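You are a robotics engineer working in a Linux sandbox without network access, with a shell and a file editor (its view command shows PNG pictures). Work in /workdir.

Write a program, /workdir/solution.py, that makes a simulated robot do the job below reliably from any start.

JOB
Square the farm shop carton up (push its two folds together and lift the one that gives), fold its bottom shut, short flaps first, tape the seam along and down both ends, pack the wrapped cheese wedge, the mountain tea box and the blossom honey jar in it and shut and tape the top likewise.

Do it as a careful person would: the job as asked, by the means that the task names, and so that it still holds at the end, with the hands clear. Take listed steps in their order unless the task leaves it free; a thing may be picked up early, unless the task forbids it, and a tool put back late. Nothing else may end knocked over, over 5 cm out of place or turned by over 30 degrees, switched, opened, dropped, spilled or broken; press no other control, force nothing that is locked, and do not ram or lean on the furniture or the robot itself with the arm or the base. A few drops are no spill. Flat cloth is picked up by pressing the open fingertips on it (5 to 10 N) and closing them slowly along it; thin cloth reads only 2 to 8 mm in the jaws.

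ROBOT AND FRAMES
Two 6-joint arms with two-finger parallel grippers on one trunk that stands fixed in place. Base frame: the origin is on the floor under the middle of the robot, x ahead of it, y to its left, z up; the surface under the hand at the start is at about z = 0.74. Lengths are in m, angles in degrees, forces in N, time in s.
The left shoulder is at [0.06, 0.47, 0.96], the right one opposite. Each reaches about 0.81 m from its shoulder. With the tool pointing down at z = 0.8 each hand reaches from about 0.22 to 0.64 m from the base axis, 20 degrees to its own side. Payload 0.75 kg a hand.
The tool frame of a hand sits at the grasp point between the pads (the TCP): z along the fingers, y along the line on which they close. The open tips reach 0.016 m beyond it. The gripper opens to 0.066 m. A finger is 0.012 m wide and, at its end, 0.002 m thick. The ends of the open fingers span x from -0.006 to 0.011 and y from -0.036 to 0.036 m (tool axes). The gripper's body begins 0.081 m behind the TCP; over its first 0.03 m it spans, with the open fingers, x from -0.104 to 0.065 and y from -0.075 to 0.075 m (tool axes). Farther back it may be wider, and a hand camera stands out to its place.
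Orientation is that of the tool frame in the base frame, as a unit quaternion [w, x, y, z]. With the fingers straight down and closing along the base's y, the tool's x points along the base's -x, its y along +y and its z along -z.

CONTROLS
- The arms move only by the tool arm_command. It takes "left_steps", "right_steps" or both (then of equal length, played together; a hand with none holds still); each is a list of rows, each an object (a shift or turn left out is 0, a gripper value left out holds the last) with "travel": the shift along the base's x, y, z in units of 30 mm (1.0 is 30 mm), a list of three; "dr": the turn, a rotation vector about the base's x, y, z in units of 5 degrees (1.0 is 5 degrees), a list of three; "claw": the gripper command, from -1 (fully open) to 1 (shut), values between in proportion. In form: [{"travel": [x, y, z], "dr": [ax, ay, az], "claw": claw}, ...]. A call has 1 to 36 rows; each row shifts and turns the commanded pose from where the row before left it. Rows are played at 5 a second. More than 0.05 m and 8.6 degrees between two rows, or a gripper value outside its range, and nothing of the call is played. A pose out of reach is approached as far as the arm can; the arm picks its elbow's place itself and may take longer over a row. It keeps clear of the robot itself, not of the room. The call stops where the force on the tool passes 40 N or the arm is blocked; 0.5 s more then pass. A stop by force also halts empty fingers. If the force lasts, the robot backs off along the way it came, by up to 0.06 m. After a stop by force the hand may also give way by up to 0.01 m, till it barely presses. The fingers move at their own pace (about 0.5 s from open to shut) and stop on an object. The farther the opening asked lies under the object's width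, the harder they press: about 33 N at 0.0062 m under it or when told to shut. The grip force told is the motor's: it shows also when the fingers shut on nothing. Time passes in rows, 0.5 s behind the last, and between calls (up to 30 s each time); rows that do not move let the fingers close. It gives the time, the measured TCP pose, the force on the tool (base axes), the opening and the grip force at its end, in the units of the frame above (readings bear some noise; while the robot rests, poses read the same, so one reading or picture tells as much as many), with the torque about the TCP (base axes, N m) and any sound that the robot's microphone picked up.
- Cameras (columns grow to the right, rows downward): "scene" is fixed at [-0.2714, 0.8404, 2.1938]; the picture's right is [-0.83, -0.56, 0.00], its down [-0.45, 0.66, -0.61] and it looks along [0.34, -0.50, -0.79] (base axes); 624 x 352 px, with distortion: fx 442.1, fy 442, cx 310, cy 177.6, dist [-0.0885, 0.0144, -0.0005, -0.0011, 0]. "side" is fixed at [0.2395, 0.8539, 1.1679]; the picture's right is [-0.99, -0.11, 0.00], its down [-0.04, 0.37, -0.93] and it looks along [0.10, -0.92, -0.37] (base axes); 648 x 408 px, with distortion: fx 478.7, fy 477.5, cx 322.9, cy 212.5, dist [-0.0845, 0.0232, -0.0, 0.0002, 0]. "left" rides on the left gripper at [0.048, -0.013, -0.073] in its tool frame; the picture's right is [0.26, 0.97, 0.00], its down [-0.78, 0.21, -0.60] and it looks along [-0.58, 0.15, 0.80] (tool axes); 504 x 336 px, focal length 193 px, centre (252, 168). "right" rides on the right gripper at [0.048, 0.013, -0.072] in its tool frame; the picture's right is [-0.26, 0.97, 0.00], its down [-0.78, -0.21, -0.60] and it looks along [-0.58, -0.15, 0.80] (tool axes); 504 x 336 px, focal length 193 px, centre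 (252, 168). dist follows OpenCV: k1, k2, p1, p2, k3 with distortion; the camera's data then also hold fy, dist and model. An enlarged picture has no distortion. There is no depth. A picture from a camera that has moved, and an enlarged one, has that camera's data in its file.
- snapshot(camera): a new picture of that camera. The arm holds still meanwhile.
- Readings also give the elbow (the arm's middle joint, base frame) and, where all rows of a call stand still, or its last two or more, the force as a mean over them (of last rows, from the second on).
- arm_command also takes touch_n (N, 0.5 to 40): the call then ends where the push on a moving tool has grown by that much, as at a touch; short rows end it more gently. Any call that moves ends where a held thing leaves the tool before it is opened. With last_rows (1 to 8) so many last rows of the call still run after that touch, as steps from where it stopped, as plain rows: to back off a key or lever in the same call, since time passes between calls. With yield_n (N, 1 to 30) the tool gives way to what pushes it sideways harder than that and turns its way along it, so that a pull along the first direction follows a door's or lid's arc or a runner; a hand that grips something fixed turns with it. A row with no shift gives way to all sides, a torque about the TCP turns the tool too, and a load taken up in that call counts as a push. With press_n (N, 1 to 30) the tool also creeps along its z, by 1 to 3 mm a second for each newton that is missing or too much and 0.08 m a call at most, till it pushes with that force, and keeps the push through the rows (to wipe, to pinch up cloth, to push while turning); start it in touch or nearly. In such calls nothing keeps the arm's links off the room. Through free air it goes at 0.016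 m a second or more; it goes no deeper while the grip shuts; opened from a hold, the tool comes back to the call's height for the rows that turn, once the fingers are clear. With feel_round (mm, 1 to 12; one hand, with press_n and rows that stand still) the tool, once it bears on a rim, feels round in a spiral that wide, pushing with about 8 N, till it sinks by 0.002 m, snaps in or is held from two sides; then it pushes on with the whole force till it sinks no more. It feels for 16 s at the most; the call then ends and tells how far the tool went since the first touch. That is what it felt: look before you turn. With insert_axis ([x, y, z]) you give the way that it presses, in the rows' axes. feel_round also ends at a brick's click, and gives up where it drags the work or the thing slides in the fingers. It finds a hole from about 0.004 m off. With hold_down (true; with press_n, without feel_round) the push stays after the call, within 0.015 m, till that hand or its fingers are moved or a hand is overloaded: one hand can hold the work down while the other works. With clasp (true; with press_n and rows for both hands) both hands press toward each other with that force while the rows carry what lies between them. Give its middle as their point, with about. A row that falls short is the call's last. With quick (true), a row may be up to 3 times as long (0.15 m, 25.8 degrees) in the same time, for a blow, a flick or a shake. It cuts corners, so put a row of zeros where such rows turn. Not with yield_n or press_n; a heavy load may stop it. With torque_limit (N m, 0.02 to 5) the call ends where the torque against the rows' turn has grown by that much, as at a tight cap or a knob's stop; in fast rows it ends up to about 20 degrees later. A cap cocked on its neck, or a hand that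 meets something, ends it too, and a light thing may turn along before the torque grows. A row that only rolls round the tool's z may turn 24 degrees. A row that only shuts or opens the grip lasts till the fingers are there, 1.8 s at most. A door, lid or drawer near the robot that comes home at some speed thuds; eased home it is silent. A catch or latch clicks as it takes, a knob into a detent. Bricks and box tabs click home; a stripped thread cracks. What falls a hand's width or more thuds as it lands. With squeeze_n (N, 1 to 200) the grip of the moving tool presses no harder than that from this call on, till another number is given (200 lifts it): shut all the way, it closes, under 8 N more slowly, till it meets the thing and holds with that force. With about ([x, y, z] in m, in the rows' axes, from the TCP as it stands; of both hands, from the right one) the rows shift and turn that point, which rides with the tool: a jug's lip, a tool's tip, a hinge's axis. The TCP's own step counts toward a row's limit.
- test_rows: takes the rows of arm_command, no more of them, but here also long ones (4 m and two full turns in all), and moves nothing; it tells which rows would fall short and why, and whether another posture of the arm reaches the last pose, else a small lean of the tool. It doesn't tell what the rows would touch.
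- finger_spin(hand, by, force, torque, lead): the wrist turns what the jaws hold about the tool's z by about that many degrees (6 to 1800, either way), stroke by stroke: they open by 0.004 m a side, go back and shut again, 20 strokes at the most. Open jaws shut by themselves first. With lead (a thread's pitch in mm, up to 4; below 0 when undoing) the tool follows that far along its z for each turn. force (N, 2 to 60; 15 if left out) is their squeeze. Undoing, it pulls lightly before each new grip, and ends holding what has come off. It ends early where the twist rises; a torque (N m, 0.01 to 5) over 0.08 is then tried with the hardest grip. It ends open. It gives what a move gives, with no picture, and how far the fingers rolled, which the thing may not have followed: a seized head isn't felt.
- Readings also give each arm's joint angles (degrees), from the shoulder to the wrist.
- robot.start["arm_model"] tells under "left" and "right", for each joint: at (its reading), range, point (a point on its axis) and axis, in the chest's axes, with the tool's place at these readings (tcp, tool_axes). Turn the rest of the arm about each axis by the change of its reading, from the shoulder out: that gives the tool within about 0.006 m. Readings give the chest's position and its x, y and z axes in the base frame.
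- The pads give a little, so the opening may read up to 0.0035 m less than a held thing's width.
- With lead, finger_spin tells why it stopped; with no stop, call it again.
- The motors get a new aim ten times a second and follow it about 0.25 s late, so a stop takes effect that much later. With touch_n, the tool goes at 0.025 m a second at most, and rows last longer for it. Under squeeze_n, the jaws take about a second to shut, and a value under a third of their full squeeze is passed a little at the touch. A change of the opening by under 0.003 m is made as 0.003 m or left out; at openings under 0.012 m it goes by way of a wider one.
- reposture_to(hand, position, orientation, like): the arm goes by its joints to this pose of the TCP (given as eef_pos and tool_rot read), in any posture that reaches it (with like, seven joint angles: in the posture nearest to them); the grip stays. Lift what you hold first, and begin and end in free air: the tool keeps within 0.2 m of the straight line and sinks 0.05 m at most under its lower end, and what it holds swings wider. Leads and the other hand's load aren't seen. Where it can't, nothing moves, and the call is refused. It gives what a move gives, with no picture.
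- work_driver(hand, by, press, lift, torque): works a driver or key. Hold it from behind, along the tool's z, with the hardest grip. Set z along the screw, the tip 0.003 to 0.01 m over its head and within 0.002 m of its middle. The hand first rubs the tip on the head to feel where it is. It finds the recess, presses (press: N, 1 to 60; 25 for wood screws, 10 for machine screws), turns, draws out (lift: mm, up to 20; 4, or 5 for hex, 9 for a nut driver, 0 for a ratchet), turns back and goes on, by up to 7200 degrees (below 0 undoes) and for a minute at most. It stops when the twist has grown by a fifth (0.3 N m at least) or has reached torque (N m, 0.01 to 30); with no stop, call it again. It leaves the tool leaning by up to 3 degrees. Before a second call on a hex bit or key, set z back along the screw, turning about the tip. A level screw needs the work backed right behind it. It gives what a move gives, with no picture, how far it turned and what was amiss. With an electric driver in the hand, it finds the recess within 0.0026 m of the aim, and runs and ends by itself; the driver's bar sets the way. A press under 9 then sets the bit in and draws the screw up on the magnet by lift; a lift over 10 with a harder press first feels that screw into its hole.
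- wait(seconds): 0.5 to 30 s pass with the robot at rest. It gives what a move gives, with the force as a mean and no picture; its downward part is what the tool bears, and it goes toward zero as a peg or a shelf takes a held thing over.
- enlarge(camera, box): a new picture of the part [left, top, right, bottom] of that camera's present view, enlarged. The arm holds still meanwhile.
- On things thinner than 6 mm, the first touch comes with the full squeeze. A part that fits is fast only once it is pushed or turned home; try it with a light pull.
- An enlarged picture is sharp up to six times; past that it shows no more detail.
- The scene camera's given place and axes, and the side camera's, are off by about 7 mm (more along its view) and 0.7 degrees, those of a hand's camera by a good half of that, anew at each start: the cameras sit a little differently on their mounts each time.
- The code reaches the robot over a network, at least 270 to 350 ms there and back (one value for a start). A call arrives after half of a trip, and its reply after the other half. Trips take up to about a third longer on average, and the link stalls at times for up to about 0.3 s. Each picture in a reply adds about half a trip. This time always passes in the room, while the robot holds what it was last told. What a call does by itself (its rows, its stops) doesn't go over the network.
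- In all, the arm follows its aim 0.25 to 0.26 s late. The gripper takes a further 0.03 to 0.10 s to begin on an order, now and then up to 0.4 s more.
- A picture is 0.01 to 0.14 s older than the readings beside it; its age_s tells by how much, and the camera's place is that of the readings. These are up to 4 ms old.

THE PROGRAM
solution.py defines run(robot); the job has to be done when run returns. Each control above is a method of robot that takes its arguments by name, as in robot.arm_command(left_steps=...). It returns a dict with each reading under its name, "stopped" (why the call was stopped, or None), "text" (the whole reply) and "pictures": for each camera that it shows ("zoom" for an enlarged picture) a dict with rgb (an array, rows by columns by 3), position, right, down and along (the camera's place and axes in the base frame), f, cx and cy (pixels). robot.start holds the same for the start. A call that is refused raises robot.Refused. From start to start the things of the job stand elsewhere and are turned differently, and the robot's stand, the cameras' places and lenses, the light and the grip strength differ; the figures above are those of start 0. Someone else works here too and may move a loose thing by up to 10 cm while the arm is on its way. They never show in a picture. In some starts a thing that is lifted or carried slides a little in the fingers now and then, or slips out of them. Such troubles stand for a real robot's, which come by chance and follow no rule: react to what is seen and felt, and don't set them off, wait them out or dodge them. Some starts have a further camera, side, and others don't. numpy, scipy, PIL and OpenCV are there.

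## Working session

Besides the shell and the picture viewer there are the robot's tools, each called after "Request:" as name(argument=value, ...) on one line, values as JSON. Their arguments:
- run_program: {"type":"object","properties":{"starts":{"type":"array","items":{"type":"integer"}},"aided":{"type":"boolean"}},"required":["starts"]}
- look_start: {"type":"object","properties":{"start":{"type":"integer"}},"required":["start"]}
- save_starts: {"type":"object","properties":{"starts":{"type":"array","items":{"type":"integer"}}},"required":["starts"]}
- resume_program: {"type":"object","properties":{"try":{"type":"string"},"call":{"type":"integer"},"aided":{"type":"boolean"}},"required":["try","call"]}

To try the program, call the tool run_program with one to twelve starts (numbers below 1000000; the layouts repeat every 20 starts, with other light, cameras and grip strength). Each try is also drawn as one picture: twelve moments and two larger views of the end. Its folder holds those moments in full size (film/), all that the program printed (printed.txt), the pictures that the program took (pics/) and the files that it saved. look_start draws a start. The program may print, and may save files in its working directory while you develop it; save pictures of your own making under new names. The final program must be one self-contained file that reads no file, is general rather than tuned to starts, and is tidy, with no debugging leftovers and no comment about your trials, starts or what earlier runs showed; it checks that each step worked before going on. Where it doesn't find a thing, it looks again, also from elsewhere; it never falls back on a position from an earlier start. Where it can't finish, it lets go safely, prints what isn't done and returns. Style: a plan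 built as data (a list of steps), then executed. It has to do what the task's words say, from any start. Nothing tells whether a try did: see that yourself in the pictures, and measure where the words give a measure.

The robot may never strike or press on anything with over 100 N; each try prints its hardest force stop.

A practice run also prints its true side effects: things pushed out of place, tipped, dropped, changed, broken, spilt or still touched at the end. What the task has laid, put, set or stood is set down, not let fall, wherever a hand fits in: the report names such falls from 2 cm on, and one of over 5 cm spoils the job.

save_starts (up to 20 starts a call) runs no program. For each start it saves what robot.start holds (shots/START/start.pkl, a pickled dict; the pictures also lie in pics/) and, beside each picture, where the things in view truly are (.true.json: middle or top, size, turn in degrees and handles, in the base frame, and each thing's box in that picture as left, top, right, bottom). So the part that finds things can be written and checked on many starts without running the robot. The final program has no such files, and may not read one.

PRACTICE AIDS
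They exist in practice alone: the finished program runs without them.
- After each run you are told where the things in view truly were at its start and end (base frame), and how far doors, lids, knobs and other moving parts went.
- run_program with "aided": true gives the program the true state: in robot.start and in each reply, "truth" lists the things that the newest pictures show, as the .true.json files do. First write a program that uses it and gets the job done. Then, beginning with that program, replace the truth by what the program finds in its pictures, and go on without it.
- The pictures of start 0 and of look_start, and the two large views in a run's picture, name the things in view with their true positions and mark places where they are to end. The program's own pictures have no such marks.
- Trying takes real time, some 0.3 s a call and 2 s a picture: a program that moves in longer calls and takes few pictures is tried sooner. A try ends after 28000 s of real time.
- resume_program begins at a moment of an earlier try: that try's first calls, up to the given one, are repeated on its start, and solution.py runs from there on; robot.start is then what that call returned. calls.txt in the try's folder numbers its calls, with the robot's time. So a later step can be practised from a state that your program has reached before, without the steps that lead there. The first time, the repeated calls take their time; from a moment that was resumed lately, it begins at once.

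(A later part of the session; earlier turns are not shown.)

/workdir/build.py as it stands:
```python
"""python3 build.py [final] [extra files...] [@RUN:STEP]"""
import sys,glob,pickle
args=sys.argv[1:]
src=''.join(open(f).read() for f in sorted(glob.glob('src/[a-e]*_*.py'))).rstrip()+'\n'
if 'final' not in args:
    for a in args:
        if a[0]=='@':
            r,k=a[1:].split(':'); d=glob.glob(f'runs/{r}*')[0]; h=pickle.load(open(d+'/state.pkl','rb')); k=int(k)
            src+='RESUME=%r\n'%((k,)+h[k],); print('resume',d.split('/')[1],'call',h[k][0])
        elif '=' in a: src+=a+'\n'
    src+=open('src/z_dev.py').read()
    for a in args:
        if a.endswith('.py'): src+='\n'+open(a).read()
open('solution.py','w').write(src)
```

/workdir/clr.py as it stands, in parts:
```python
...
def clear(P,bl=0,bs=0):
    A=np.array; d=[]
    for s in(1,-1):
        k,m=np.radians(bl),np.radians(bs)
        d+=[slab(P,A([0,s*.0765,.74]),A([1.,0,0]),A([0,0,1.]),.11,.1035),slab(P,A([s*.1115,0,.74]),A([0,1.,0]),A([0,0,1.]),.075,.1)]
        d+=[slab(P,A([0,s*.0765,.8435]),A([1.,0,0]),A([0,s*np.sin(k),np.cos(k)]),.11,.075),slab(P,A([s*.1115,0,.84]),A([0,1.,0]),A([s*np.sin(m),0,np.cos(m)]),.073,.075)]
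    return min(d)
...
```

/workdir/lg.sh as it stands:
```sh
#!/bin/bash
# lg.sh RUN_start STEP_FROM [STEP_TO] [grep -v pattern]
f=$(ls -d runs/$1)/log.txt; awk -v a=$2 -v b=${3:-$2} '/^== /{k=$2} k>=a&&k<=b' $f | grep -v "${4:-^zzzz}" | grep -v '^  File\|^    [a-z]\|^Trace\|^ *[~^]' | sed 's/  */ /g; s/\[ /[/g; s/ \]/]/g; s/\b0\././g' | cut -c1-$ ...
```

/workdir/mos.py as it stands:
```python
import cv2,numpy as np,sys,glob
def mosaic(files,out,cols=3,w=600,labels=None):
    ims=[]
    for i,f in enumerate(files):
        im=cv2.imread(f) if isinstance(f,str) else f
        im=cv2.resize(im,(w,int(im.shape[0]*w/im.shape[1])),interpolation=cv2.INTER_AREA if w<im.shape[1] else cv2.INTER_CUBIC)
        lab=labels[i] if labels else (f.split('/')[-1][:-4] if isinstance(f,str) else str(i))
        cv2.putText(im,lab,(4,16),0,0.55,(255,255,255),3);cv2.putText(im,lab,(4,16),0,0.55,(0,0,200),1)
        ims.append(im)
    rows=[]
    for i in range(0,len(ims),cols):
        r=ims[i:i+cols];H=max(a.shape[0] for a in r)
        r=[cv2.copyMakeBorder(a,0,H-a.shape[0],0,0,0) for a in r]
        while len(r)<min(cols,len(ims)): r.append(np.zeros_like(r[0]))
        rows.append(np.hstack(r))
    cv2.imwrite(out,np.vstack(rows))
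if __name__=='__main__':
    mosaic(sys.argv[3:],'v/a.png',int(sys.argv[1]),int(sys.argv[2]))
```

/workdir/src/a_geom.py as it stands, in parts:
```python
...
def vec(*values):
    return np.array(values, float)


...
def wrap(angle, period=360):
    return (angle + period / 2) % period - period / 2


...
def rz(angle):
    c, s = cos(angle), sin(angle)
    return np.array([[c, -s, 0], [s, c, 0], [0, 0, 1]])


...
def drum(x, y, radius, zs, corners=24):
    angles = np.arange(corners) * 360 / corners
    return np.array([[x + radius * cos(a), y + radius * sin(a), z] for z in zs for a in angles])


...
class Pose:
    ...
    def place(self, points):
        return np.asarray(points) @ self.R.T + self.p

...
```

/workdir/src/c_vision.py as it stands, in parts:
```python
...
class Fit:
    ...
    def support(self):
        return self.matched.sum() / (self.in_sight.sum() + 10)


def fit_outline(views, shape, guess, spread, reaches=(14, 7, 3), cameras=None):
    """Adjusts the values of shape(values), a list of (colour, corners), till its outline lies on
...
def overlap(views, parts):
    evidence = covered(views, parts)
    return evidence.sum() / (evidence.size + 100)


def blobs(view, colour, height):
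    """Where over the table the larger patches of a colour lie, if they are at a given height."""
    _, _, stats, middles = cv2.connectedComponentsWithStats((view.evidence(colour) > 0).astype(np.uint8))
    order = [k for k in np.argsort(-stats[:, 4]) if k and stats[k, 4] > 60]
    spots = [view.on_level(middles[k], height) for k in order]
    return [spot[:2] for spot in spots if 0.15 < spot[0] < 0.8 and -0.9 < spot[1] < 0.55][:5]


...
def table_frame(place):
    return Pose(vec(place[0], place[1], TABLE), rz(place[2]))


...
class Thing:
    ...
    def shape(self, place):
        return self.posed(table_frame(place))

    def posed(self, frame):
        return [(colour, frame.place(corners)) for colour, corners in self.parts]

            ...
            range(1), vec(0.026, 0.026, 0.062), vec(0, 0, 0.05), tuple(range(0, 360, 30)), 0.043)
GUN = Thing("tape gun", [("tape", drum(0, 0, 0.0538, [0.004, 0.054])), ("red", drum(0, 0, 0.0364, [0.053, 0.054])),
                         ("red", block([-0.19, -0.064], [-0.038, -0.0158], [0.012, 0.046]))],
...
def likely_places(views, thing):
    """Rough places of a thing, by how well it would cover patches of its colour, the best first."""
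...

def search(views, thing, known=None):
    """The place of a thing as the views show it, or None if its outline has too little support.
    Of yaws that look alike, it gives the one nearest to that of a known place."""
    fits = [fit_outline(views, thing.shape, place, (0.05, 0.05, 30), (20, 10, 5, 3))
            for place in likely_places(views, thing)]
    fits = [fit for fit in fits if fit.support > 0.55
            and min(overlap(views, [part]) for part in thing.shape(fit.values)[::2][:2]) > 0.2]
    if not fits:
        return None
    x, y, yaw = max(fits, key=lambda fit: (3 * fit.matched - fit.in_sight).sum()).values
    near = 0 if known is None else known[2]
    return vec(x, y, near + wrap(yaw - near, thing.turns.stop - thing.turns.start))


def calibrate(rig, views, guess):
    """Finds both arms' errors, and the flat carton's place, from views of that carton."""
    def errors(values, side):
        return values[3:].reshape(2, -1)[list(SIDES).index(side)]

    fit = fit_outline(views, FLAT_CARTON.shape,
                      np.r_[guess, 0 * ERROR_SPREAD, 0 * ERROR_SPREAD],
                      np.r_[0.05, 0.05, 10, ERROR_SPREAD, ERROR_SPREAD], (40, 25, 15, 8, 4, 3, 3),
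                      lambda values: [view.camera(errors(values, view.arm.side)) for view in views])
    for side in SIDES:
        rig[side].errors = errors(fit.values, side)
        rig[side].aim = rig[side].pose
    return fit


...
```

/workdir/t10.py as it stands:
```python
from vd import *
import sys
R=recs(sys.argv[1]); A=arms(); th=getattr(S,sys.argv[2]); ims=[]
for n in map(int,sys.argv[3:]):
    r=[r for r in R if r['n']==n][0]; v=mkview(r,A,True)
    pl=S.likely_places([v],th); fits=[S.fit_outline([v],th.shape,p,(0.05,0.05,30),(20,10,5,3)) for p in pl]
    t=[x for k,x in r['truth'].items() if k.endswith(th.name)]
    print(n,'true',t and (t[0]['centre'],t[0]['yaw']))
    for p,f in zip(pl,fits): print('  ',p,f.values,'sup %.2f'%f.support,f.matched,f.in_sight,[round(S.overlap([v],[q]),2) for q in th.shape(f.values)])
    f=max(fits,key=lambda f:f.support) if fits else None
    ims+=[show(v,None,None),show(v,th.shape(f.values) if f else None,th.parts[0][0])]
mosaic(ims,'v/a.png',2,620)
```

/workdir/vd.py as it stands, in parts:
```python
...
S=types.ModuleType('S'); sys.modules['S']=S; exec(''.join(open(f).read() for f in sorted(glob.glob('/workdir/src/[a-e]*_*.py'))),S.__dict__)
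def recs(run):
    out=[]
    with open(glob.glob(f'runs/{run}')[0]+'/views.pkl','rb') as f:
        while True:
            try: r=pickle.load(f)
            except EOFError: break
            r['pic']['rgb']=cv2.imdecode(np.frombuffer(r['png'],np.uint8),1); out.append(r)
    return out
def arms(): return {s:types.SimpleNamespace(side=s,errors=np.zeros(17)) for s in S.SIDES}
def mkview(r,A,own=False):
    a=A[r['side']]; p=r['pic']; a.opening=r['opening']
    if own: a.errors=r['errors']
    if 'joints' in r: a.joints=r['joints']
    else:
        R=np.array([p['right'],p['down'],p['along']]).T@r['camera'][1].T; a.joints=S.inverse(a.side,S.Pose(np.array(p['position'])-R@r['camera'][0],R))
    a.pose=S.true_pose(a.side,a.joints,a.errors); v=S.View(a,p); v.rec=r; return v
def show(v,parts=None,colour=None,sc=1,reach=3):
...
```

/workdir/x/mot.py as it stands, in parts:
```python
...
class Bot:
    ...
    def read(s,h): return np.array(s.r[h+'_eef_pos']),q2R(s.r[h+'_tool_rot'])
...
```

Request:
run_program(starts=[14,10,3,8], aided=true)

```text
start 14: the program ran to its end; ended at 329 s after 127 calls; force stops 0; side effects: none; picture: runs/052_start14/film.png
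truly, at the start (base frame, m): farm shop carton middle [0.467, -0.264, 0.742], turned -85.0 degrees; wrapped cheese wedge middle [0.42, 0.085, 0.76], turned -38.0 degrees; farm shop carton inside top [0.423, -0.268, 0.818], turned -85.0 degrees; mountain tea box middle [0.535, 0.035, 0.76], turned -91.0 degrees; blossom honey jar middle [0.306, 0.057, 0.771], turned 177.0 degrees; farm shop carton back bottom flap middle [0.391, -0.421, 0.751], turned to 0.0 degrees (shut 90.0, open 0.0); farm shop carton back wall middle [0.48, -0.413, 0.751], turned to 178.0 degrees (shut 90.0, open 0.0); farm shop carton right bottom flap middle [0.398, -0.455, 0.744], turned to -0.0 degrees (shut 90.0, open 0.0); farm shop carton right wall middle [0.482, -0.449, 0.744], turned to 2.0 degrees (shut 90.0, open 0.0); farm shop carton left bottom flap middle [0.379, -0.236, 0.748], turned to 0.0 degrees (shut 90.0, open 0.0); farm shop carton left wall middle [0.464, -0.229, 0.748], turned to 2.0 degrees (shut 90.0, open 0.0); farm shop carton back top flap middle [0.568, -0.406, 0.751], turned to 0.0 degrees (shut 90.0, open 0.0); farm shop carton right top flap middle [0.567, -0.441, 0.744], turned to -0.0 degrees (shut 90.0, open 0.0); farm shop carton front bottom flap middle [0.378, -0.271, 0.742], turned to 0.0 degrees (shut 90.0, open 0.0); farm shop carton left top flap middle [0.549, -0.222, 0.748], turned to 0.0 degrees (shut 90.0, open 0.0); farm shop carton front top flap middle [0.556, -0.257, 0.742], turned to 0.0 degrees (shut 90.0, open 0.0)
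truly, at the end (base frame, m): farm shop carton middle [0.467, -0.264, 0.742], turned -85.0 degrees; wrapped cheese wedge middle [0.587, 0.253, 0.76], turned 0.0 degrees; farm shop carton inside top [0.423, -0.268, 0.818], turned -85.0 degrees; mountain tea box middle [0.535, 0.035, 0.76], turned -91.0 degrees; blossom honey jar middle [0.306, 0.057, 0.771], turned 177.0 degrees; farm shop carton back bottom flap middle [0.391, -0.421, 0.751], turned to 0.0 degrees (shut 90.0, open 0.0); farm shop carton right bottom flap middle [0.398, -0.455, 0.744], turned to -0.0 degrees (shut 90.0, open 0.0); farm shop carton back wall middle [0.48, -0.413, 0.751], turned to 178.0 degrees (shut 90.0, open 0.0); farm shop carton front bottom flap middle [0.378, -0.271, 0.742], turned to 0.0 degrees (shut 90.0, open 0.0); farm shop carton right wall middle [0.482, -0.449, 0.744], turned to 2.0 degrees (shut 90.0, open 0.0); farm shop carton left bottom flap middle [0.379, -0.236, 0.748], turned to 0.0 degrees (shut 90.0, open 0.0); red tape gun middle [0.394, -0.686, 0.769], turned 10.0 degrees; farm shop carton left wall middle [0.464, -0.229, 0.748], turned to 2.0 degrees (shut 90.0, open 0.0); farm shop carton back top flap middle [0.568, -0.406, 0.751], turned to 0.0 degrees (shut 90.0, open 0.0); farm shop carton right top flap middle [0.567, -0.441, 0.744], turned to -0.0 degrees (shut 90.0, open 0.0); farm shop carton front top flap middle [0.556, -0.257, 0.742], turned to 0.0 degrees (shut 90.0, open 0.0)
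truly, parts that move: farm shop carton back bottom flap turns from 90 (shut) to 0 (open) degrees: 0 at the start, 0 to 0 on the way, 0 at the end; farm shop carton back wall turns from 90 (shut) to 0 (open) degrees: 178 at the start, 178 to 178 on the way, 178 at the end; farm shop carton right bottom flap turns from 90 (shut) to 0 (open) degrees: -0 at the start, -0 to -0 on the way, -0 at the end; farm shop carton right wall turns from 90 (shut) to 0 (open) degrees: 2 at the start, 2 to 2 on the way, 2 at the end; farm shop carton left bottom flap turns from 90 (shut) to 0 (open) degrees: 0 at the start, 0 to 0 on the way, 0 at the end; farm shop carton left wall turns from 90 (shut) to 0 (open) degrees: 2 at the start, 2 to 2 on the way, 2 at the end; farm shop carton back top flap turns from 90 (shut) to 0 (open) degrees: 0 at the start, 0 to 0 on the way, 0 at the end; farm shop carton right top flap turns from 90 (shut) to 0 (open) degrees: -0 at the start, -0 to -0 on the way, -0 at the end
FAILED 1 set the goods aside Failed('the goods could not be set aside')
calls 127

start 10: the program ran to its end; ended at 471 s after 160 calls; force stops 0; side effects: parcel back bottom is still touched; parcel front bottom is still touched; picture: runs/052_start10/film.png
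truly, at the start (base frame, m): farm shop carton middle [0.375, -0.125, 0.742], turned -90.0 degrees; wrapped cheese wedge middle [0.377, 0.276, 0.76], turned -153.0 degrees; farm shop carton inside top [0.33, -0.125, 0.818], turned -90.0 degrees; mountain tea box middle [0.527, 0.107, 0.76], turned -171.0 degrees; blossom honey jar middle [0.384, 0.109, 0.771], turned -175.0 degrees; farm shop carton left bottom flap middle [0.29, -0.09, 0.748], turned to 0.0 degrees (shut 90.0, open 0.0); farm shop carton left wall middle [0.375, -0.09, 0.748], turned to 2.0 degrees (shut 90.0, open 0.0); farm shop carton front bottom flap middle [0.286, -0.125, 0.742], turned to 0.0 degrees (shut 90.0, open 0.0); farm shop carton left top flap middle [0.46, -0.09, 0.748], turned to 0.0 degrees (shut 90.0, open 0.0); farm shop carton front top flap middle [0.464, -0.125, 0.742], turned to 0.0 degrees (shut 90.0, open 0.0); farm shop carton back bottom flap middle [0.286, -0.275, 0.751], turned to 0.0 degrees (shut 90.0, open 0.0); farm shop carton back wall middle [0.375, -0.275, 0.751], turned to 178.0 degrees (shut 90.0, open 0.0); farm shop carton right bottom flap middle [0.29, -0.31, 0.744], turned to -0.0 degrees (shut 90.0, open 0.0); farm shop carton right wall middle [0.375, -0.31, 0.744], turned to 2.0 degrees (shut 90.0, open 0.0); farm shop carton back top flap middle [0.464, -0.275, 0.751], turned to 0.0 degrees (shut 90.0, open 0.0); farm shop carton right top flap middle [0.46, -0.31, 0.744], turned to -0.0 degrees (shut 90.0, open 0.0)
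truly, at the end (base frame, m): farm shop carton middle [0.335, -0.088, 0.867], turned -19.0 degrees; wrapped cheese wedge middle [0.57, 0.25, 0.76], turned 0.0 degrees; farm shop carton inside top [0.36, -0.015, 0.911], turned -19.0 degrees; mountain tea box middle [0.255, 0.196, 0.76], turned -90.0 degrees; blossom honey jar middle [0.574, 0.151, 0.771], turned -178.0 degrees; farm shop carton left bottom flap middle [0.288, 0.011, 0.911], turned to 93.7 degrees (shut 90.0, open 0.0); farm shop carton back bottom flap middle [0.367, 0.023, 0.917], turned to 90.3 degrees (shut 90.0, open 0.0); farm shop carton left wall middle [0.252, 0.022, 0.866], turned to 92.4 degrees (shut 90.0, open 0.0); farm shop carton front bottom flap middle [0.348, -0.052, 0.917], turned to 90.5 degrees (shut 90.0, open 0.0); farm shop carton back wall middle [0.379, 0.059, 0.867], turned to 87.6 degrees (shut 90.0, open 0.0); farm shop carton right bottom flap middle [0.427, -0.04, 0.91], turned to 96.3 degrees (shut 90.0, open 0.0); farm shop carton left top flap middle [0.252, 0.022, 0.781], turned to -0.0 degrees (shut 90.0, open 0.0); farm shop carton back top flap middle [0.38, 0.059, 0.778], turned to -0.2 degrees (shut 90.0, open 0.0); farm shop carton front top flap middle [0.336, -0.087, 0.778], turned to 1.6 degrees (shut 90.0, open 0.0); farm shop carton right top flap middle [0.463, -0.051, 0.782], turned to -0.0 degrees (shut 90.0, open 0.0); red tape gun middle [0.394, -0.536, 0.769], turned 10.0 degrees
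truly, parts that move: farm shop carton left bottom flap turns from 90 (shut) to 0 (open) degrees: 0 at the start, 0 to 153.8 on the way, 93.7 at the end; farm shop carton left wall turns from 90 (shut) to 0 (open) degrees: 2 at the start, 2 to 135 on the way, 92.4 at the end; farm shop carton front bottom flap turns from 90 (shut) to 0 (open) degrees: 0 at the start, -0.8 to 90.5 on the way, 90.5 at the end; farm shop carton left top flap turns from 90 (shut) to 0 (open) degrees: 0 at the start, 0 to 0 on the way, -0 at the end; farm shop carton front top flap turns from 90 (shut) to 0 (open) degrees: 0 at the start, 0 to 2.1 on the way, 1.6 at the end; farm shop carton back bottom flap turns from 90 (shut) to 0 (open) degrees: 0 at the start, 0 to 90.3 on the way, 90.3 at the end; farm shop carton back wall turns from 90 (shut) to 0 (open) degrees: 178 at the start, 45 to 178 on the way, 87.6 at the end; farm shop carton right bottom flap turns from 90 (shut) to 0 (open) degrees: -0 at the start, -0 to 158.3 on the way, 96.3 at the end
FAILED 8 take the tape gun Failed('not found: the tape gun')
calls 160

start 3: the program ran to its end; ended at 553 s after 189 calls; force stops 0; side effects: parcel back bottom is still touched; parcel front bottom is still touched; picture: runs/052_start3/film.png
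truly, at the start (base frame, m): wrapped cheese wedge middle [0.381, 0.008, 0.76], turned -59.0 degrees; farm shop carton inside top [0.343, -0.194, 0.818], turned -103.0 degrees; mountain tea box middle [0.609, 0.056, 0.76], turned 54.0 degrees; blossom honey jar middle [0.504, 0.011, 0.771], turned -97.0 degrees; farm shop carton left wall middle [0.395, -0.17, 0.748], turned to 2.0 degrees (shut 90.0, open 0.0); farm shop carton left bottom flap middle [0.312, -0.151, 0.748], turned to 0.0 degrees (shut 90.0, open 0.0); farm shop carton front bottom flap middle [0.3, -0.184, 0.742], turned to 0.0 degrees (shut 90.0, open 0.0); farm shop carton back wall middle [0.353, -0.35, 0.751], turned to 178.0 degrees (shut 90.0, open 0.0); farm shop carton back bottom flap middle [0.266, -0.33, 0.751], turned to 0.0 degrees (shut 90.0, open 0.0); farm shop carton left top flap middle [0.477, -0.189, 0.748], turned to 0.0 degrees (shut 90.0, open 0.0); farm shop carton front top flap middle [0.473, -0.224, 0.742], turned to 0.0 degrees (shut 90.0, open 0.0); farm shop carton right wall middle [0.345, -0.385, 0.744], turned to 2.0 degrees (shut 90.0, open 0.0); farm shop carton back top flap middle [0.439, -0.37, 0.751], turned to 0.0 degrees (shut 90.0, open 0.0); farm shop carton right bottom flap middle [0.262, -0.365, 0.744], turned to -0.0 degrees (shut 90.0, open 0.0); farm shop carton right top flap middle [0.428, -0.404, 0.744], turned to -0.0 degrees (shut 90.0, open 0.0); leaflet middle [0.691, -0.281, 0.873], turned -90.0 degrees
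truly, at the end (base frame, m): farm shop carton middle [0.344, -0.092, 0.869], turned -18.0 degrees; wrapped cheese wedge middle [0.577, 0.251, 0.76], turned 0.0 degrees; farm shop carton inside top [0.367, -0.019, 0.913], turned -18.0 degrees; mountain tea box middle [0.575, 0.158, 0.76], turned 0.0 degrees; blossom honey jar middle [0.26, 0.198, 0.771], turned -66.0 degrees; farm shop carton left bottom flap middle [0.295, 0.006, 0.91], turned to 95.8 degrees (shut 90.0, open 0.0); farm shop carton back bottom flap middle [0.373, 0.02, 0.919], turned to 90.3 degrees (shut 90.0, open 0.0); farm shop carton left wall middle [0.259, 0.017, 0.866], turned to 92.4 degrees (shut 90.0, open 0.0); farm shop carton front bottom flap middle [0.355, -0.056, 0.919], turned to 90.4 degrees (shut 90.0, open 0.0); farm shop carton back wall middle [0.386, 0.056, 0.869], turned to 87.6 degrees (shut 90.0, open 0.0); farm shop carton right bottom flap middle [0.434, -0.043, 0.915], turned to 92.5 degrees (shut 90.0, open 0.0); farm shop carton left top flap middle [0.261, 0.016, 0.781], turned to 0.0 degrees (shut 90.0, open 0.0); farm shop carton back top flap middle [0.388, 0.055, 0.78], turned to -0.1 degrees (shut 90.0, open 0.0); farm shop carton front top flap middle [0.347, -0.091, 0.78], turned to 2.1 degrees (shut 90.0, open 0.0); farm shop carton right wall middle [0.472, -0.053, 0.871], turned to 92.4 degrees (shut 90.0, open 0.0); farm shop carton right top flap middle [0.473, -0.054, 0.786], turned to -0.0 degrees (shut 90.0, open 0.0)
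truly, parts that move: farm shop carton left wall turns from 90 (shut) to 0 (open) degrees: 2 at the start, 2 to 135 on the way, 92.4 at the end; farm shop carton left bottom flap turns from 90 (shut) to 0 (open) degrees: 0 at the start, 0 to 157.4 on the way, 95.8 at the end; farm shop carton front bottom flap turns from 90 (shut) to 0 (open) degrees: 0 at the start, -1.1 to 90.4 on the way, 90.4 at the end; farm shop carton back wall turns from 90 (shut) to 0 (open) degrees: 178 at the start, 45 to 178 on the way, 87.6 at the end; farm shop carton back bottom flap turns from 90 (shut) to 0 (open) degrees: 0 at the start, 0 to 90.3 on the way, 90.3 at the end; farm shop carton left top flap turns from 90 (shut) to 0 (open) degrees: 0 at the start, 0 to 0 on the way, 0 at the end; farm shop carton front top flap turns from 90 (shut) to 0 (open) degrees: 0 at the start, 0 to 2.2 on the way, 2.1 at the end; farm shop carton right wall turns from 90 (shut) to 0 (open) degrees: 2 at the start, 2 to 135 on the way, 92.4 at the end
FAILED 8 take the tape gun Failed('not found: the tape gun')
calls 189

start 8: the program ran to its end; ended at 485 s after 166 calls; force stops 0; side effects: parcel back bottom is still touched; parcel front bottom is still touched; picture: runs/052_start8/film.png
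truly, at the start (base frame, m): farm shop carton middle [0.356, -0.258, 0.742], turned -128.0 degrees; wrapped cheese wedge middle [0.397, 0.005, 0.76], turned 82.0 degrees; farm shop carton inside top [0.321, -0.231, 0.818], turned -128.0 degrees; mountain tea box middle [0.523, 0.071, 0.76], turned -74.0 degrees; blossom honey jar middle [0.296, -0.066, 0.771], turned 18.0 degrees; farm shop carton back wall middle [0.264, -0.376, 0.751], turned to 178.0 degrees (shut 90.0, open 0.0); farm shop carton back top flap middle [0.334, -0.431, 0.751], turned to 0.0 degrees (shut 90.0, open 0.0); farm shop carton back bottom flap middle [0.194, -0.322, 0.751], turned to 0.0 degrees (shut 90.0, open 0.0); farm shop carton left bottom flap middle [0.311, -0.178, 0.748], turned to 0.0 degrees (shut 90.0, open 0.0); farm shop carton left wall middle [0.378, -0.23, 0.748], turned to 2.0 degrees (shut 90.0, open 0.0); farm shop carton front top flap middle [0.426, -0.313, 0.742], turned to 0.0 degrees (shut 90.0, open 0.0); farm shop carton front bottom flap middle [0.286, -0.203, 0.742], turned to 0.0 degrees (shut 90.0, open 0.0); farm shop carton left top flap middle [0.445, -0.282, 0.748], turned to 0.0 degrees (shut 90.0, open 0.0); leaflet middle [0.647, -0.309, 0.873], turned -101.0 degrees
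truly, at the end (base frame, m): farm shop carton middle [0.333, -0.087, 0.868], turned -19.0 degrees; wrapped cheese wedge middle [0.565, 0.252, 0.76], turned 59.0 degrees; farm shop carton inside top [0.357, -0.014, 0.913], turned -19.0 degrees; mountain tea box middle [0.251, 0.202, 0.76], turned 90.0 degrees; blossom honey jar middle [0.563, 0.091, 0.771], turned -50.0 degrees; farm shop carton left bottom flap middle [0.285, 0.013, 0.911], turned to 94.0 degrees (shut 90.0, open 0.0); farm shop carton back bottom flap middle [0.363, 0.025, 0.919], turned to 89.6 degrees (shut 90.0, open 0.0); farm shop carton left wall middle [0.249, 0.023, 0.866], turned to 92.4 degrees (shut 90.0, open 0.0); farm shop carton front bottom flap middle [0.345, -0.05, 0.919], turned to 90.4 degrees (shut 90.0, open 0.0); farm shop carton back wall middle [0.377, 0.061, 0.868], turned to 87.6 degrees (shut 90.0, open 0.0); farm shop carton right bottom flap middle [0.423, -0.038, 0.915], turned to 92.2 degrees (shut 90.0, open 0.0); farm shop carton left top flap middle [0.25, 0.023, 0.781], turned to 0.0 degrees (shut 90.0, open 0.0); farm shop carton back top flap middle [0.378, 0.06, 0.779], turned to 0.4 degrees (shut 90.0, open 0.0); farm shop carton front top flap middle [0.334, -0.086, 0.779], turned to 1.1 degrees (shut 90.0, open 0.0); farm shop carton right top flap middle [0.462, -0.05, 0.785], turned to -0.0 degrees (shut 90.0, open 0.0); leaflet middle [0.647, -0.309, 0.873], turned -101.0 degrees
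truly, parts that move: farm shop carton back wall turns from 90 (shut) to 0 (open) degrees: 178 at the start, 45 to 178 on the way, 87.6 at the end; farm shop carton back top flap turns from 90 (shut) to 0 (open) degrees: 0 at the start, -0.6 to 0.5 on the way, 0.4 at the end; farm shop carton back bottom flap turns from 90 (shut) to 0 (open) degrees: 0 at the start, 0 to 89.6 on the way, 89.6 at the end; farm shop carton left bottom flap turns from 90 (shut) to 0 (open) degrees: 0 at the start, 0 to 154.6 on the way, 94 at the end; farm shop carton left wall turns from 90 (shut) to 0 (open) degrees: 2 at the start, 2 to 135 on the way, 92.4 at the end; farm shop carton front top flap turns from 90 (shut) to 0 (open) degrees: 0 at the start, 0 to 2.1 on the way, 1.1 at the end; farm shop carton front bottom flap turns from 90 (shut) to 0 (open) degrees: 0 at the start, -1.2 to 90.4 on the way, 90.4 at the end; farm shop carton left top flap turns from 90 (shut) to 0 (open) degrees: 0 at the start, 0 to 0 on the way, 0 at the end
FAILED 8 take the tape gun Failed('not found: the tape gun')
calls 166
```

```bash
cd /workdir; ./lg.sh 052_start10 8 | head -14; ./lg.sh 052_start14 1 | grep "search\|TEXT" | head -24
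```

```text
== 8 take the tape gun (call 151)
 c152 r [.299 -.419 1.063] e [-.6 .6 3.1] [.2 -.5 -.4] F [6 2 2] w .066 q [13 -22 112 -4 92 1]
 c153 r [.274 -.457 1.075] e [.2 -.4 -.3] [.3 -.4 .] F [6 2 3] w .066 q [17 -30 116 -17 93 16]
 search c154 tape gun None true []
 c155 r [.28 -.562 1.075] e [.1 -2.1 1.6] [.3 .3 .2] F [-5 1 -5] w .066 q [-4 -23 113 -25 94 -4]
 search c156 tape gun None true []
 c157 r [.414 -.483 1.075] e [.2 2.7 -.4] [.2 . .2] F [-6 -1 -3] w .066 q [6 -4 93 -17 89 5]
 search c158 tape gun None true []
 c159 r [.334 -.386 1.097] e [.1 1.8 1.] [-. -.2 -.3] F [5 0 0] w .066 q [14 -8 93 2 105 12]
 search c160 tape gun None true []
<run_path>.Failed: not found: the tape gun

 search c47 cheese wedge [.416 .086 -38.202] true ([.42, .085, .76], -38.0, 0)
 search c47 tea box [.53 .038 -89.511] true ([.535, .035, .76], -91.0, 0)
 search c47 honey jar [.303 .06 .319] true ([.306, .057, .771], 177.0, 0)
 search c49 cheese wedge [.416 .084 -36.956] true ([.42, .085, .76], -38.0, 0)
 search c51 cheese wedge [.408 .089 -36.958] true ([.42, .085, .76], -38.0, 0)
 search c61 cheese wedge [.581 .255 .512] true ([.587, .253, .76], .0, 0)
 search c63 tea box [.531 .039 -90.403] true ([.535, .035, .76], -91.0, 0)
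 search c65 tea box None true ([.535, .035, .76], -91.0, 0)
 search c67 tea box [.531 .038 -89.721] true ([.535, .035, .76], -91.0, 0)
 search c69 tea box [.531 .038 -90.362] true ([.535, .035, .76], -91.0, 0)
 search c71 tea box None true ([.535, .035, .76], -91.0, 0)
 search c73 tea box [.53 .038 -88.969] true ([.535, .035, .76], -91.0, 0)
 search c75 tea box [.531 .039 -90.139] true ([.535, .035, .76], -91.0, 0)
 search c77 tea box None true ([.535, .035, .76], -91.0, 0)
 search c79 tea box [.531 .037 -88.787] true ([.535, .035, .76], -91.0, 0)
 search c81 tea box [.53 .039 -90.176] true ([.535, .035, .76], -91.0, 0)
 search c83 tea box None true ([.535, .035, .76], -91.0, 0)
 search c85 tea box [.53 .038 -89.152] true ([.535, .035, .76], -91.0, 0)
 search c87 tea box [.531 .039 -90.353] true ([.535, .035, .76], -91.0, 0)
 search c89 tea box None true ([.535, .035, .76], -91.0, 0)
 search c91 tea box [.531 .039 -89.57] true ([.535, .035, .76], -91.0, 0)
 search c93 tea box [.531 .04 -90.348] true ([.535, .035, .76], -91.0, 0)
 search c95 tea box None true ([.535, .035, .76], -91.0, 0)
 search c97 tea box [.53 .038 -89.377] true ([.535, .035, .76], -91.0, 0)
```

```bash
cd /workdir; python3 t10.py 052_start14 TEA 51 65 | cut -c1-150; cp v/a.png v/b.png; python3 - <<'E'
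from vd import *
R=recs('052_start10'); A=arms(); ims=[]
for n in (154,158):
    r=[r for r in R if r['n']==n][0]; v=mkview(r,A,True); print(n,r['truth'].keys())
    ims+=[show(v,None,'tape')]
R=recs('052_start14')
for n,th in ((51,S.CHEESE),(65,S.TEA)):
    r=[r for r in R if r['n']==n][0]; v=mkview(r,A,True); t=[x for k,x in r['truth'].items() if k.endswith(th.name)][0]
    ims+=[show(v,th.shape(np.r_[t['centre'][:2],t['yaw']]),th.parts[0][0])]
mosaic(ims,'v/a.png',2,560)
E
```

```text
51 true ([0.535, 0.035, 0.76], -91.0)
   [ 0.52  0.04 80.  ] [ 0.53  0.04 90.54] sup 0.37 [21] [47] [np.float32(0.77)]
   [  0.52   0.04 100.  ] [ 0.53  0.04 90.77] sup 0.37 [21] [47] [np.float32(0.77)]
   [ 0.52  0.04 60.  ] [ 0.53  0.04 90.22] sup 0.37 [21] [47] [np.float32(0.76)]
   [  0.52   0.04 120.  ] [ 0.53  0.04 91.  ] sup 0.39 [22] [47] [np.float32(0.76)]
   [ 0.52  0.04 40.  ] [ 0.53  0.04 87.59] sup 0.53 [31] [48] [np.float32(0.74)]
65 true ([0.535, 0.035, 0.76], -91.0)
   [  0.53   0.06 100.  ] [ 0.53  0.04 89.67] sup 0.45 [34] [65] [np.float32(0.84)]
   [ 0.53  0.06 80.  ] [ 0.53  0.04 90.87] sup 0.38 [27] [62] [np.float32(0.88)]
   [  0.53   0.06 120.  ] [ 0.53  0.04 89.83] sup 0.34 [25] [63] [np.float32(0.89)]
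   [ 0.53  0.06 60.  ] [ 0.53  0.04 89.71] sup 0.38 [28] [64] [np.float32(0.88)]
   [  0.53   0.06 140.  ] [  0.53   0.07 117.49] sup 0.05 [4] [74] [np.float32(0.58)]
154 dict_keys(['farm shop carton', 'wrapped cheese wedge', 'inside', 'mountain tea box', 'blossom honey jar', 'left bottom flap', 'back bottom flap', 'left wall', 'front bottom flap', 'back wall', 'right bottom flap', 'left top flap', 'back top flap', 'front top flap', 'right wall', 'right top flap'])
158 dict_keys(['farm shop carton', 'wrapped cheese wedge', 'inside', 'mountain tea box', 'blossom honey jar', 'left bottom flap', 'back bottom flap', 'left wall', 'front bottom flap', 'back wall', 'right bottom flap', 'left top flap', 'back top flap', 'front top flap', 'right wall', 'right top flap'])
```

View /workdir/v/a.png

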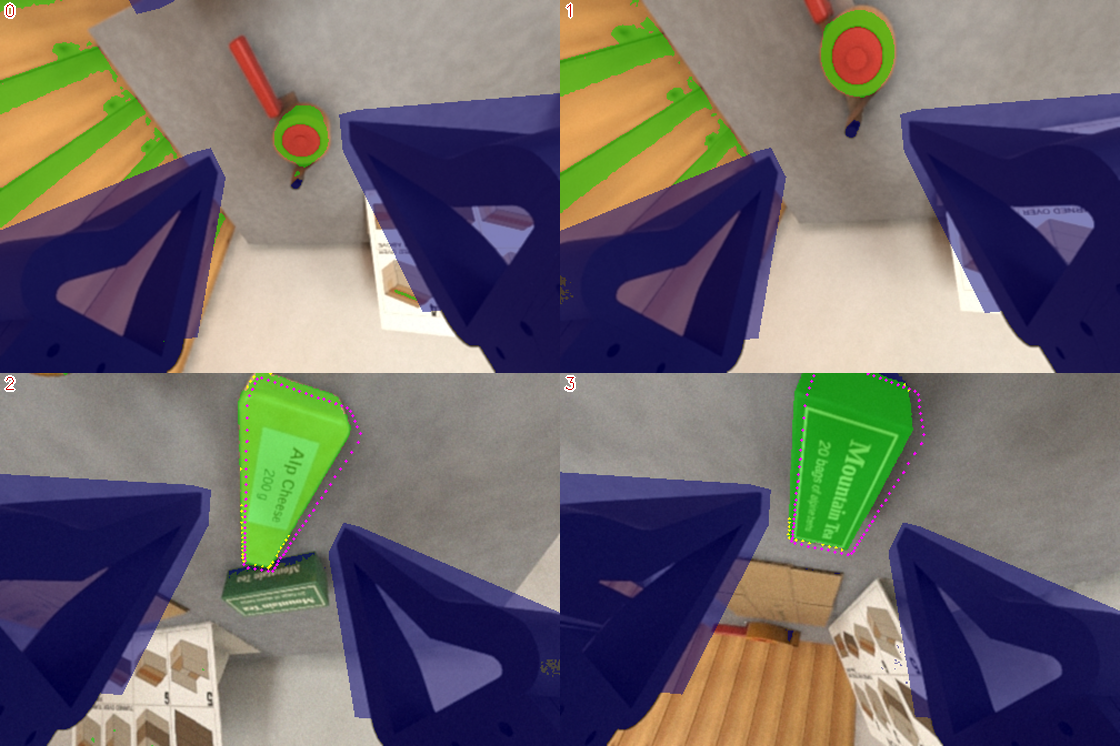

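```bash
cd /workdir; python3 t10.py 052_start10 GUN 154 158 | cut -c1-170; python3 - <<'E'
from vd import *
R=recs('052_start10'); A=arms()
for n in (154,158):
    r=[r for r in R if r['n']==n][0]; v=mkview(r,A,True); print(S.blobs(v,'tape',.77),S.blobs(v,'red',.79))
E
```

```text
154 true []
   [ 0.43 -0.51 15.  ] [ 0.44 -0.52  9.93] sup 0.76 [72] [85] [np.float32(0.02), np.float32(0.69), np.float32(0.54)]
   [  0.43  -0.51 240.  ] [  0.44  -0.52 236.69] sup 0.74 [49] [56] [np.float32(0.02), np.float32(0.69), np.float32(-0.06)]
   [  0.43  -0.51 255.  ] [  0.44  -0.52 251.69] sup 0.75 [49] [55] [np.float32(0.02), np.float32(0.69), np.float32(-0.05)]
   [  0.43  -0.51 225.  ] [  0.44  -0.52 221.69] sup 0.71 [49] [59] [np.float32(0.02), np.float32(0.69), np.float32(-0.15)]
   [  0.43  -0.51 210.  ] [  0.44  -0.52 206.69] sup 0.64 [49] [66] [np.float32(0.02), np.float32(0.69), np.float32(-0.57)]
158 true []
   [ 0.43 -0.52 15.  ] [ 0.44 -0.52  8.95] sup 0.79 [76] [86] [np.float32(-0.02), np.float32(0.83), np.float32(0.65)]
   [ 0.43 -0.52  0.  ] [ 0.44 -0.52  8.92] sup 0.79 [76] [86] [np.float32(-0.02), np.float32(0.83), np.float32(0.65)]
   [  0.43  -0.52 345.  ] [  0.44  -0.52 368.89] sup 0.80 [77] [86] [np.float32(-0.02), np.float32(0.83), np.float32(0.65)]
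   [  0.43  -0.52 330.  ] [  0.44  -0.52 334.38] sup 0.80 [68] [75] [np.float32(-0.02), np.float32(0.83), np.float32(0.0)]
   [  0.43  -0.52 315.  ] [  0.44  -0.52 319.38] sup 0.80 [68] [75] [np.float32(-0.02), np.float32(0.83), np.float32(0.0)]
[array([ 0.43, -0.51]), array([ 0.42, -0.89]), array([ 0.71, -0.86])] [array([ 0.31, -0.56]), array([ 0.44, -0.52])]
[array([ 0.43, -0.52])] [array([ 0.43, -0.52]), array([ 0.37, -0.55])]
```

```bash
cd /workdir; cat > sub.py <<'E'
def sub(p,a,b,n=1):
    p='/workdir/src/'+[f for f in __import__('os').listdir('/workdir/src') if f.startswith(p)][0]
    s=open(p).read(); assert s.count(a)>=1,(p,a); open(p,'w').write(s.replace(a,b) if n==0 else s.replace(a,b,n))
def block(p,start,end,new):
    p='/workdir/src/'+[f for f in __import__('os').listdir('/workdir/src') if f.startswith(p)][0]
    s=open(p).read(); a=s.index(start); b=s.index(end,a+1) if end else len(s); open(p,'w').write(s[:a]+new+s[b:])
E
python3 - <<'E'
from sub import *
sub('c_','''[("tape", drum(0, 0, 0.0538, [0.004, 0.054])), ("red", drum(0, 0, 0.0364, [0.053, 0.054])),''','''[("red", drum(0, 0, 0.0364, [0.053, 0.054])), ("tape", drum(0, 0, 0.0538, [0.004, 0.054])),''')
block('c_','def search','def calibrate','''def search(views, thing, known=None):
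    """The place of a thing as the views show it, or None if its outline has too little support.
    Of yaws that look alike, it gives the one nearest to that of a known place."""
    def shape(values):
        return thing.posed(table_frame(values) + Z * values[3])

    def filled(fit):
        return overlap(views, [part for part in shape(fit.values) if part[0] == thing.parts[0][0]])

    guesses = likely_places(views, thing) + ([] if known is None else [known])
    fits = [fit_outline(views, shape, np.r_[place, 0], (0.05, 0.05, 30, 0.003), (20, 10, 5, 3)) for place in guesses]
    fits = [fit for fit in fits if fit.support > 0.55 and filled(fit) > 0.3 and abs(fit.values[3]) < 0.012]
    if not fits:
        return None
    x, y, yaw, _ = max(fits, key=lambda fit: (3 * fit.matched - fit.in_sight).sum()).values
    near = 0 if known is None else known[2]
    return vec(x, y, near + wrap(yaw - near, thing.turns.stop - thing.turns.start))


''')
E
cat > t11.py <<'E'
# re-run searches of logged runs offline: python3 t11.py RUNGLOB...
from vd import *
import re,sys,glob
TH={t.name:t for t in (S.CHEESE,S.TEA,S.JAR,S.GUN)}; F=[]; fo=S.fit_outline
def f2(*a,**k): r=fo(*a,**k); F.append(r); return r
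S.fit_outline=f2
for g in sys.argv[1:]:
  for d in sorted(glob.glob('runs/'+g)):
    R={r['n']:r for r in recs(d[5:])}; A=arms(); out=[]; seen=set()
    for l in open(d+'/log.txt'):
        m=re.match(r' +search c(\d+) (\w+ \w+)',l)
        if not m or m[2] not in TH: continue
        r=R[int(m[1])]; th=TH[m[2]]; key=(m[2],tuple(np.round(r['joints']/4)))
        if key in seen: continue
        seen.add(key); F.clear(); p=S.search([mkview(r,A,True)],th); t=[x for k,x in r['truth'].items() if k.endswith(th.name)]
        if p is None: out.append('c%s %s NONE'%(m[1],th.name[:3])); continue
        f=min(F,key=lambda f:np.abs(f.values[:2]-p[:2]).sum())
        e=(p[:2]-t[0]['centre'][:2]-((S.rz(p[2])@[.0367,.0098,0])[:2] if th is S.GUN else 0))*1000 if t else p[:2]*1000
        out.append('c%s %s(%.0f,%.0f,z%.0f s%.0f)'%(m[1],th.name[:3],*e,f.values[3]*1000,f.support*100))
    print(d[5:],' '.join(out))
E
python3 t11.py '052*'
```

```text
052_start10 c50 che(0,5,z-0 s76) c50 tea(2,7,z-1 s71) c50 hon(1,7,z0 s65) c52 che(-3,2,z-4 s74) c54 che(-2,3,z-3 s82) c65 che(1,7,z-2 s78) c67 tea(3,7,z-1 s85) c69 tea(3,7,z-1 s88) c79 tea(1,4,z-0 s82) c81 hon(1,6,z1 s59) c83 hon(-1,6,z0 s75) c85 hon(1,6,z1 s68) c87 hon(0,6,z1 s70) c97 hon(-0,8,z1 s68) c154 tap(437,-516,z-2 s76) c156 tap NONE c158 tap(437,-517,z-0 s82) c160 tap(437,-514,z-1 s65)
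052_start14 c47 che(-4,0,z-1 s72) c47 tea(-4,3,z-0 s69) c47 hon(-3,3,z-0 s69) c49 che(-4,-1,z-3 s78) c51 che(-4,-1,z-4 s77) c61 che(-5,2,z-3 s75) c63 tea(-5,1,z-3 s80) c65 tea(-4,-1,z-4 s86) c69 tea(-4,1,z-3 s82) c71 tea(-4,-0,z-4 s87) c77 tea(-5,-1,z-4 s87) c93 tea(-4,1,z-3 s82) c101 tea(-4,-1,z-4 s86) c111 tea(-5,1,z-3 s84)
052_start3 c47 che NONE c47 tea(-1,4,z-0 s69) c47 hon(-1,5,z-0 s57) c49 che(-1,1,z-0 s72) c51 che(-2,1,z-1 s78) c53 che NONE c55 che(1,1,z-0 s70) c57 che(-1,1,z-1 s78) c59 che(-1,1,z-2 s76) c69 che(-2,3,z-1 s79) c71 hon(-3,5,z1 s55) c73 hon(-3,5,z-0 s71) c83 hon(-4,2,z1 s66) c89 tea(-1,3,z-0 s66) c92 tea(-5,4,z-3 s80) c94 tea(-4,5,z-3 s87) c104 tea(-4,4,z-3 s85) c107 tea(-2,2,z-1 s85) c109 tea(-1,2,z-1 s88) c119 tea(-1,3,z-1 s86) c183 tap(429,-606,z-2 s76) c185 tap NONE c187 tap(428,-605,z-1 s72) c189 tap NONE
052_start8 c46 che NONE c46 tea(8,-0,z-1 s69) c46 hon(9,4,z0 s57) c48 che(7,-1,z-1 s69) c50 che(6,-1,z-0 s84) c52 che(6,-2,z-2 s86) c62 che(6,1,z-0 s83) c64 tea(6,-1,z-1 s85) c66 tea(6,-1,z-2 s88) c77 tea(6,-2,z-1 s82) c79 hon(5,-1,z1 s56) c81 hon(4,-2,z1 s62) c91 hon NONE c95 hon(3,2,z0 s60) c160 tap(9,-0,z-1 s76) c162 tap(9,0,z-1 s77) c164 tap(9,1,z-2 s75) c166 tap NONE
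```

```bash
cd /workdir; cat > t10.py <<'E'
# python3 t10.py RUN:THING:call ...
from vd import *
import sys
A=arms(); ims=[]; F=[]; fo=S.fit_outline
def f2(*a,**k): r=fo(*a,**k); F.append(r); return r
S.fit_outline=f2
for a in sys.argv[1:]:
    run,th,n=a.split(':'); th=getattr(S,th); n=int(n)
    r=[r for r in recs(run) if r['n']==n][0]; v=mkview(r,A,True); F.clear(); p=S.search([v],th)
    t=[x for k,x in r['truth'].items() if k.endswith(th.name)]
    f=max(F,key=lambda f:f.support) if F else None
    print(a,p,'true',t and (t[0]['centre'],t[0]['yaw']), f and (f.values,round(f.support,2),f.matched,f.in_sight))
    ims+=[show(v,th.posed(S.table_frame(f.values)+S.Z*f.values[3]) if f else None,th.parts[0][0],sc=2)]
mosaic(ims,'v/a.png',2,620)
E
python3 t10.py 052_start3:CHEESE:47 052_start8:CHEESE:46 052_start8:JAR:91 052_start3:GUN:185
```

```text
052_start3:CHEESE:47 None true ([0.381, 0.008, 0.76], -59.0) None
052_start8:CHEESE:46 None true ([0.397, 0.005, 0.76], 82.0) None
052_start8:JAR:91 None true ([0.557, 0.078, 0.771], -42.0) (array([0.56, 0.08, 0.18, 0.  ]), np.float64(0.54), array([20]), array([27]))
052_start3:GUN:185 None true [] None
```

View /workdir/v/a.png

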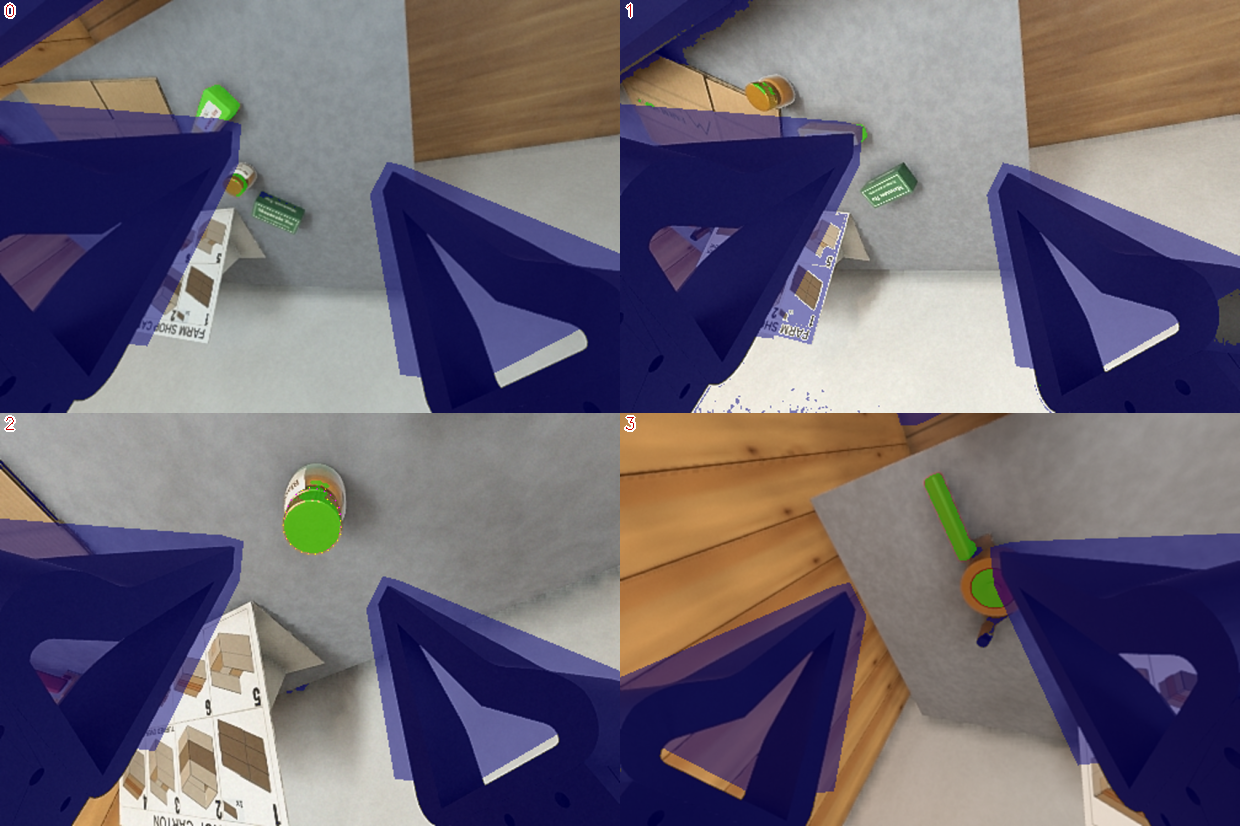

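```bash
cd /workdir; python3 - <<'E'
from sub import *
sub('c_','self.in_sight.sum() + 10','self.in_sight.sum() + 5')
E
python3 build.py @052_start10:8
```

```text
resume 052_start10 call 151
```

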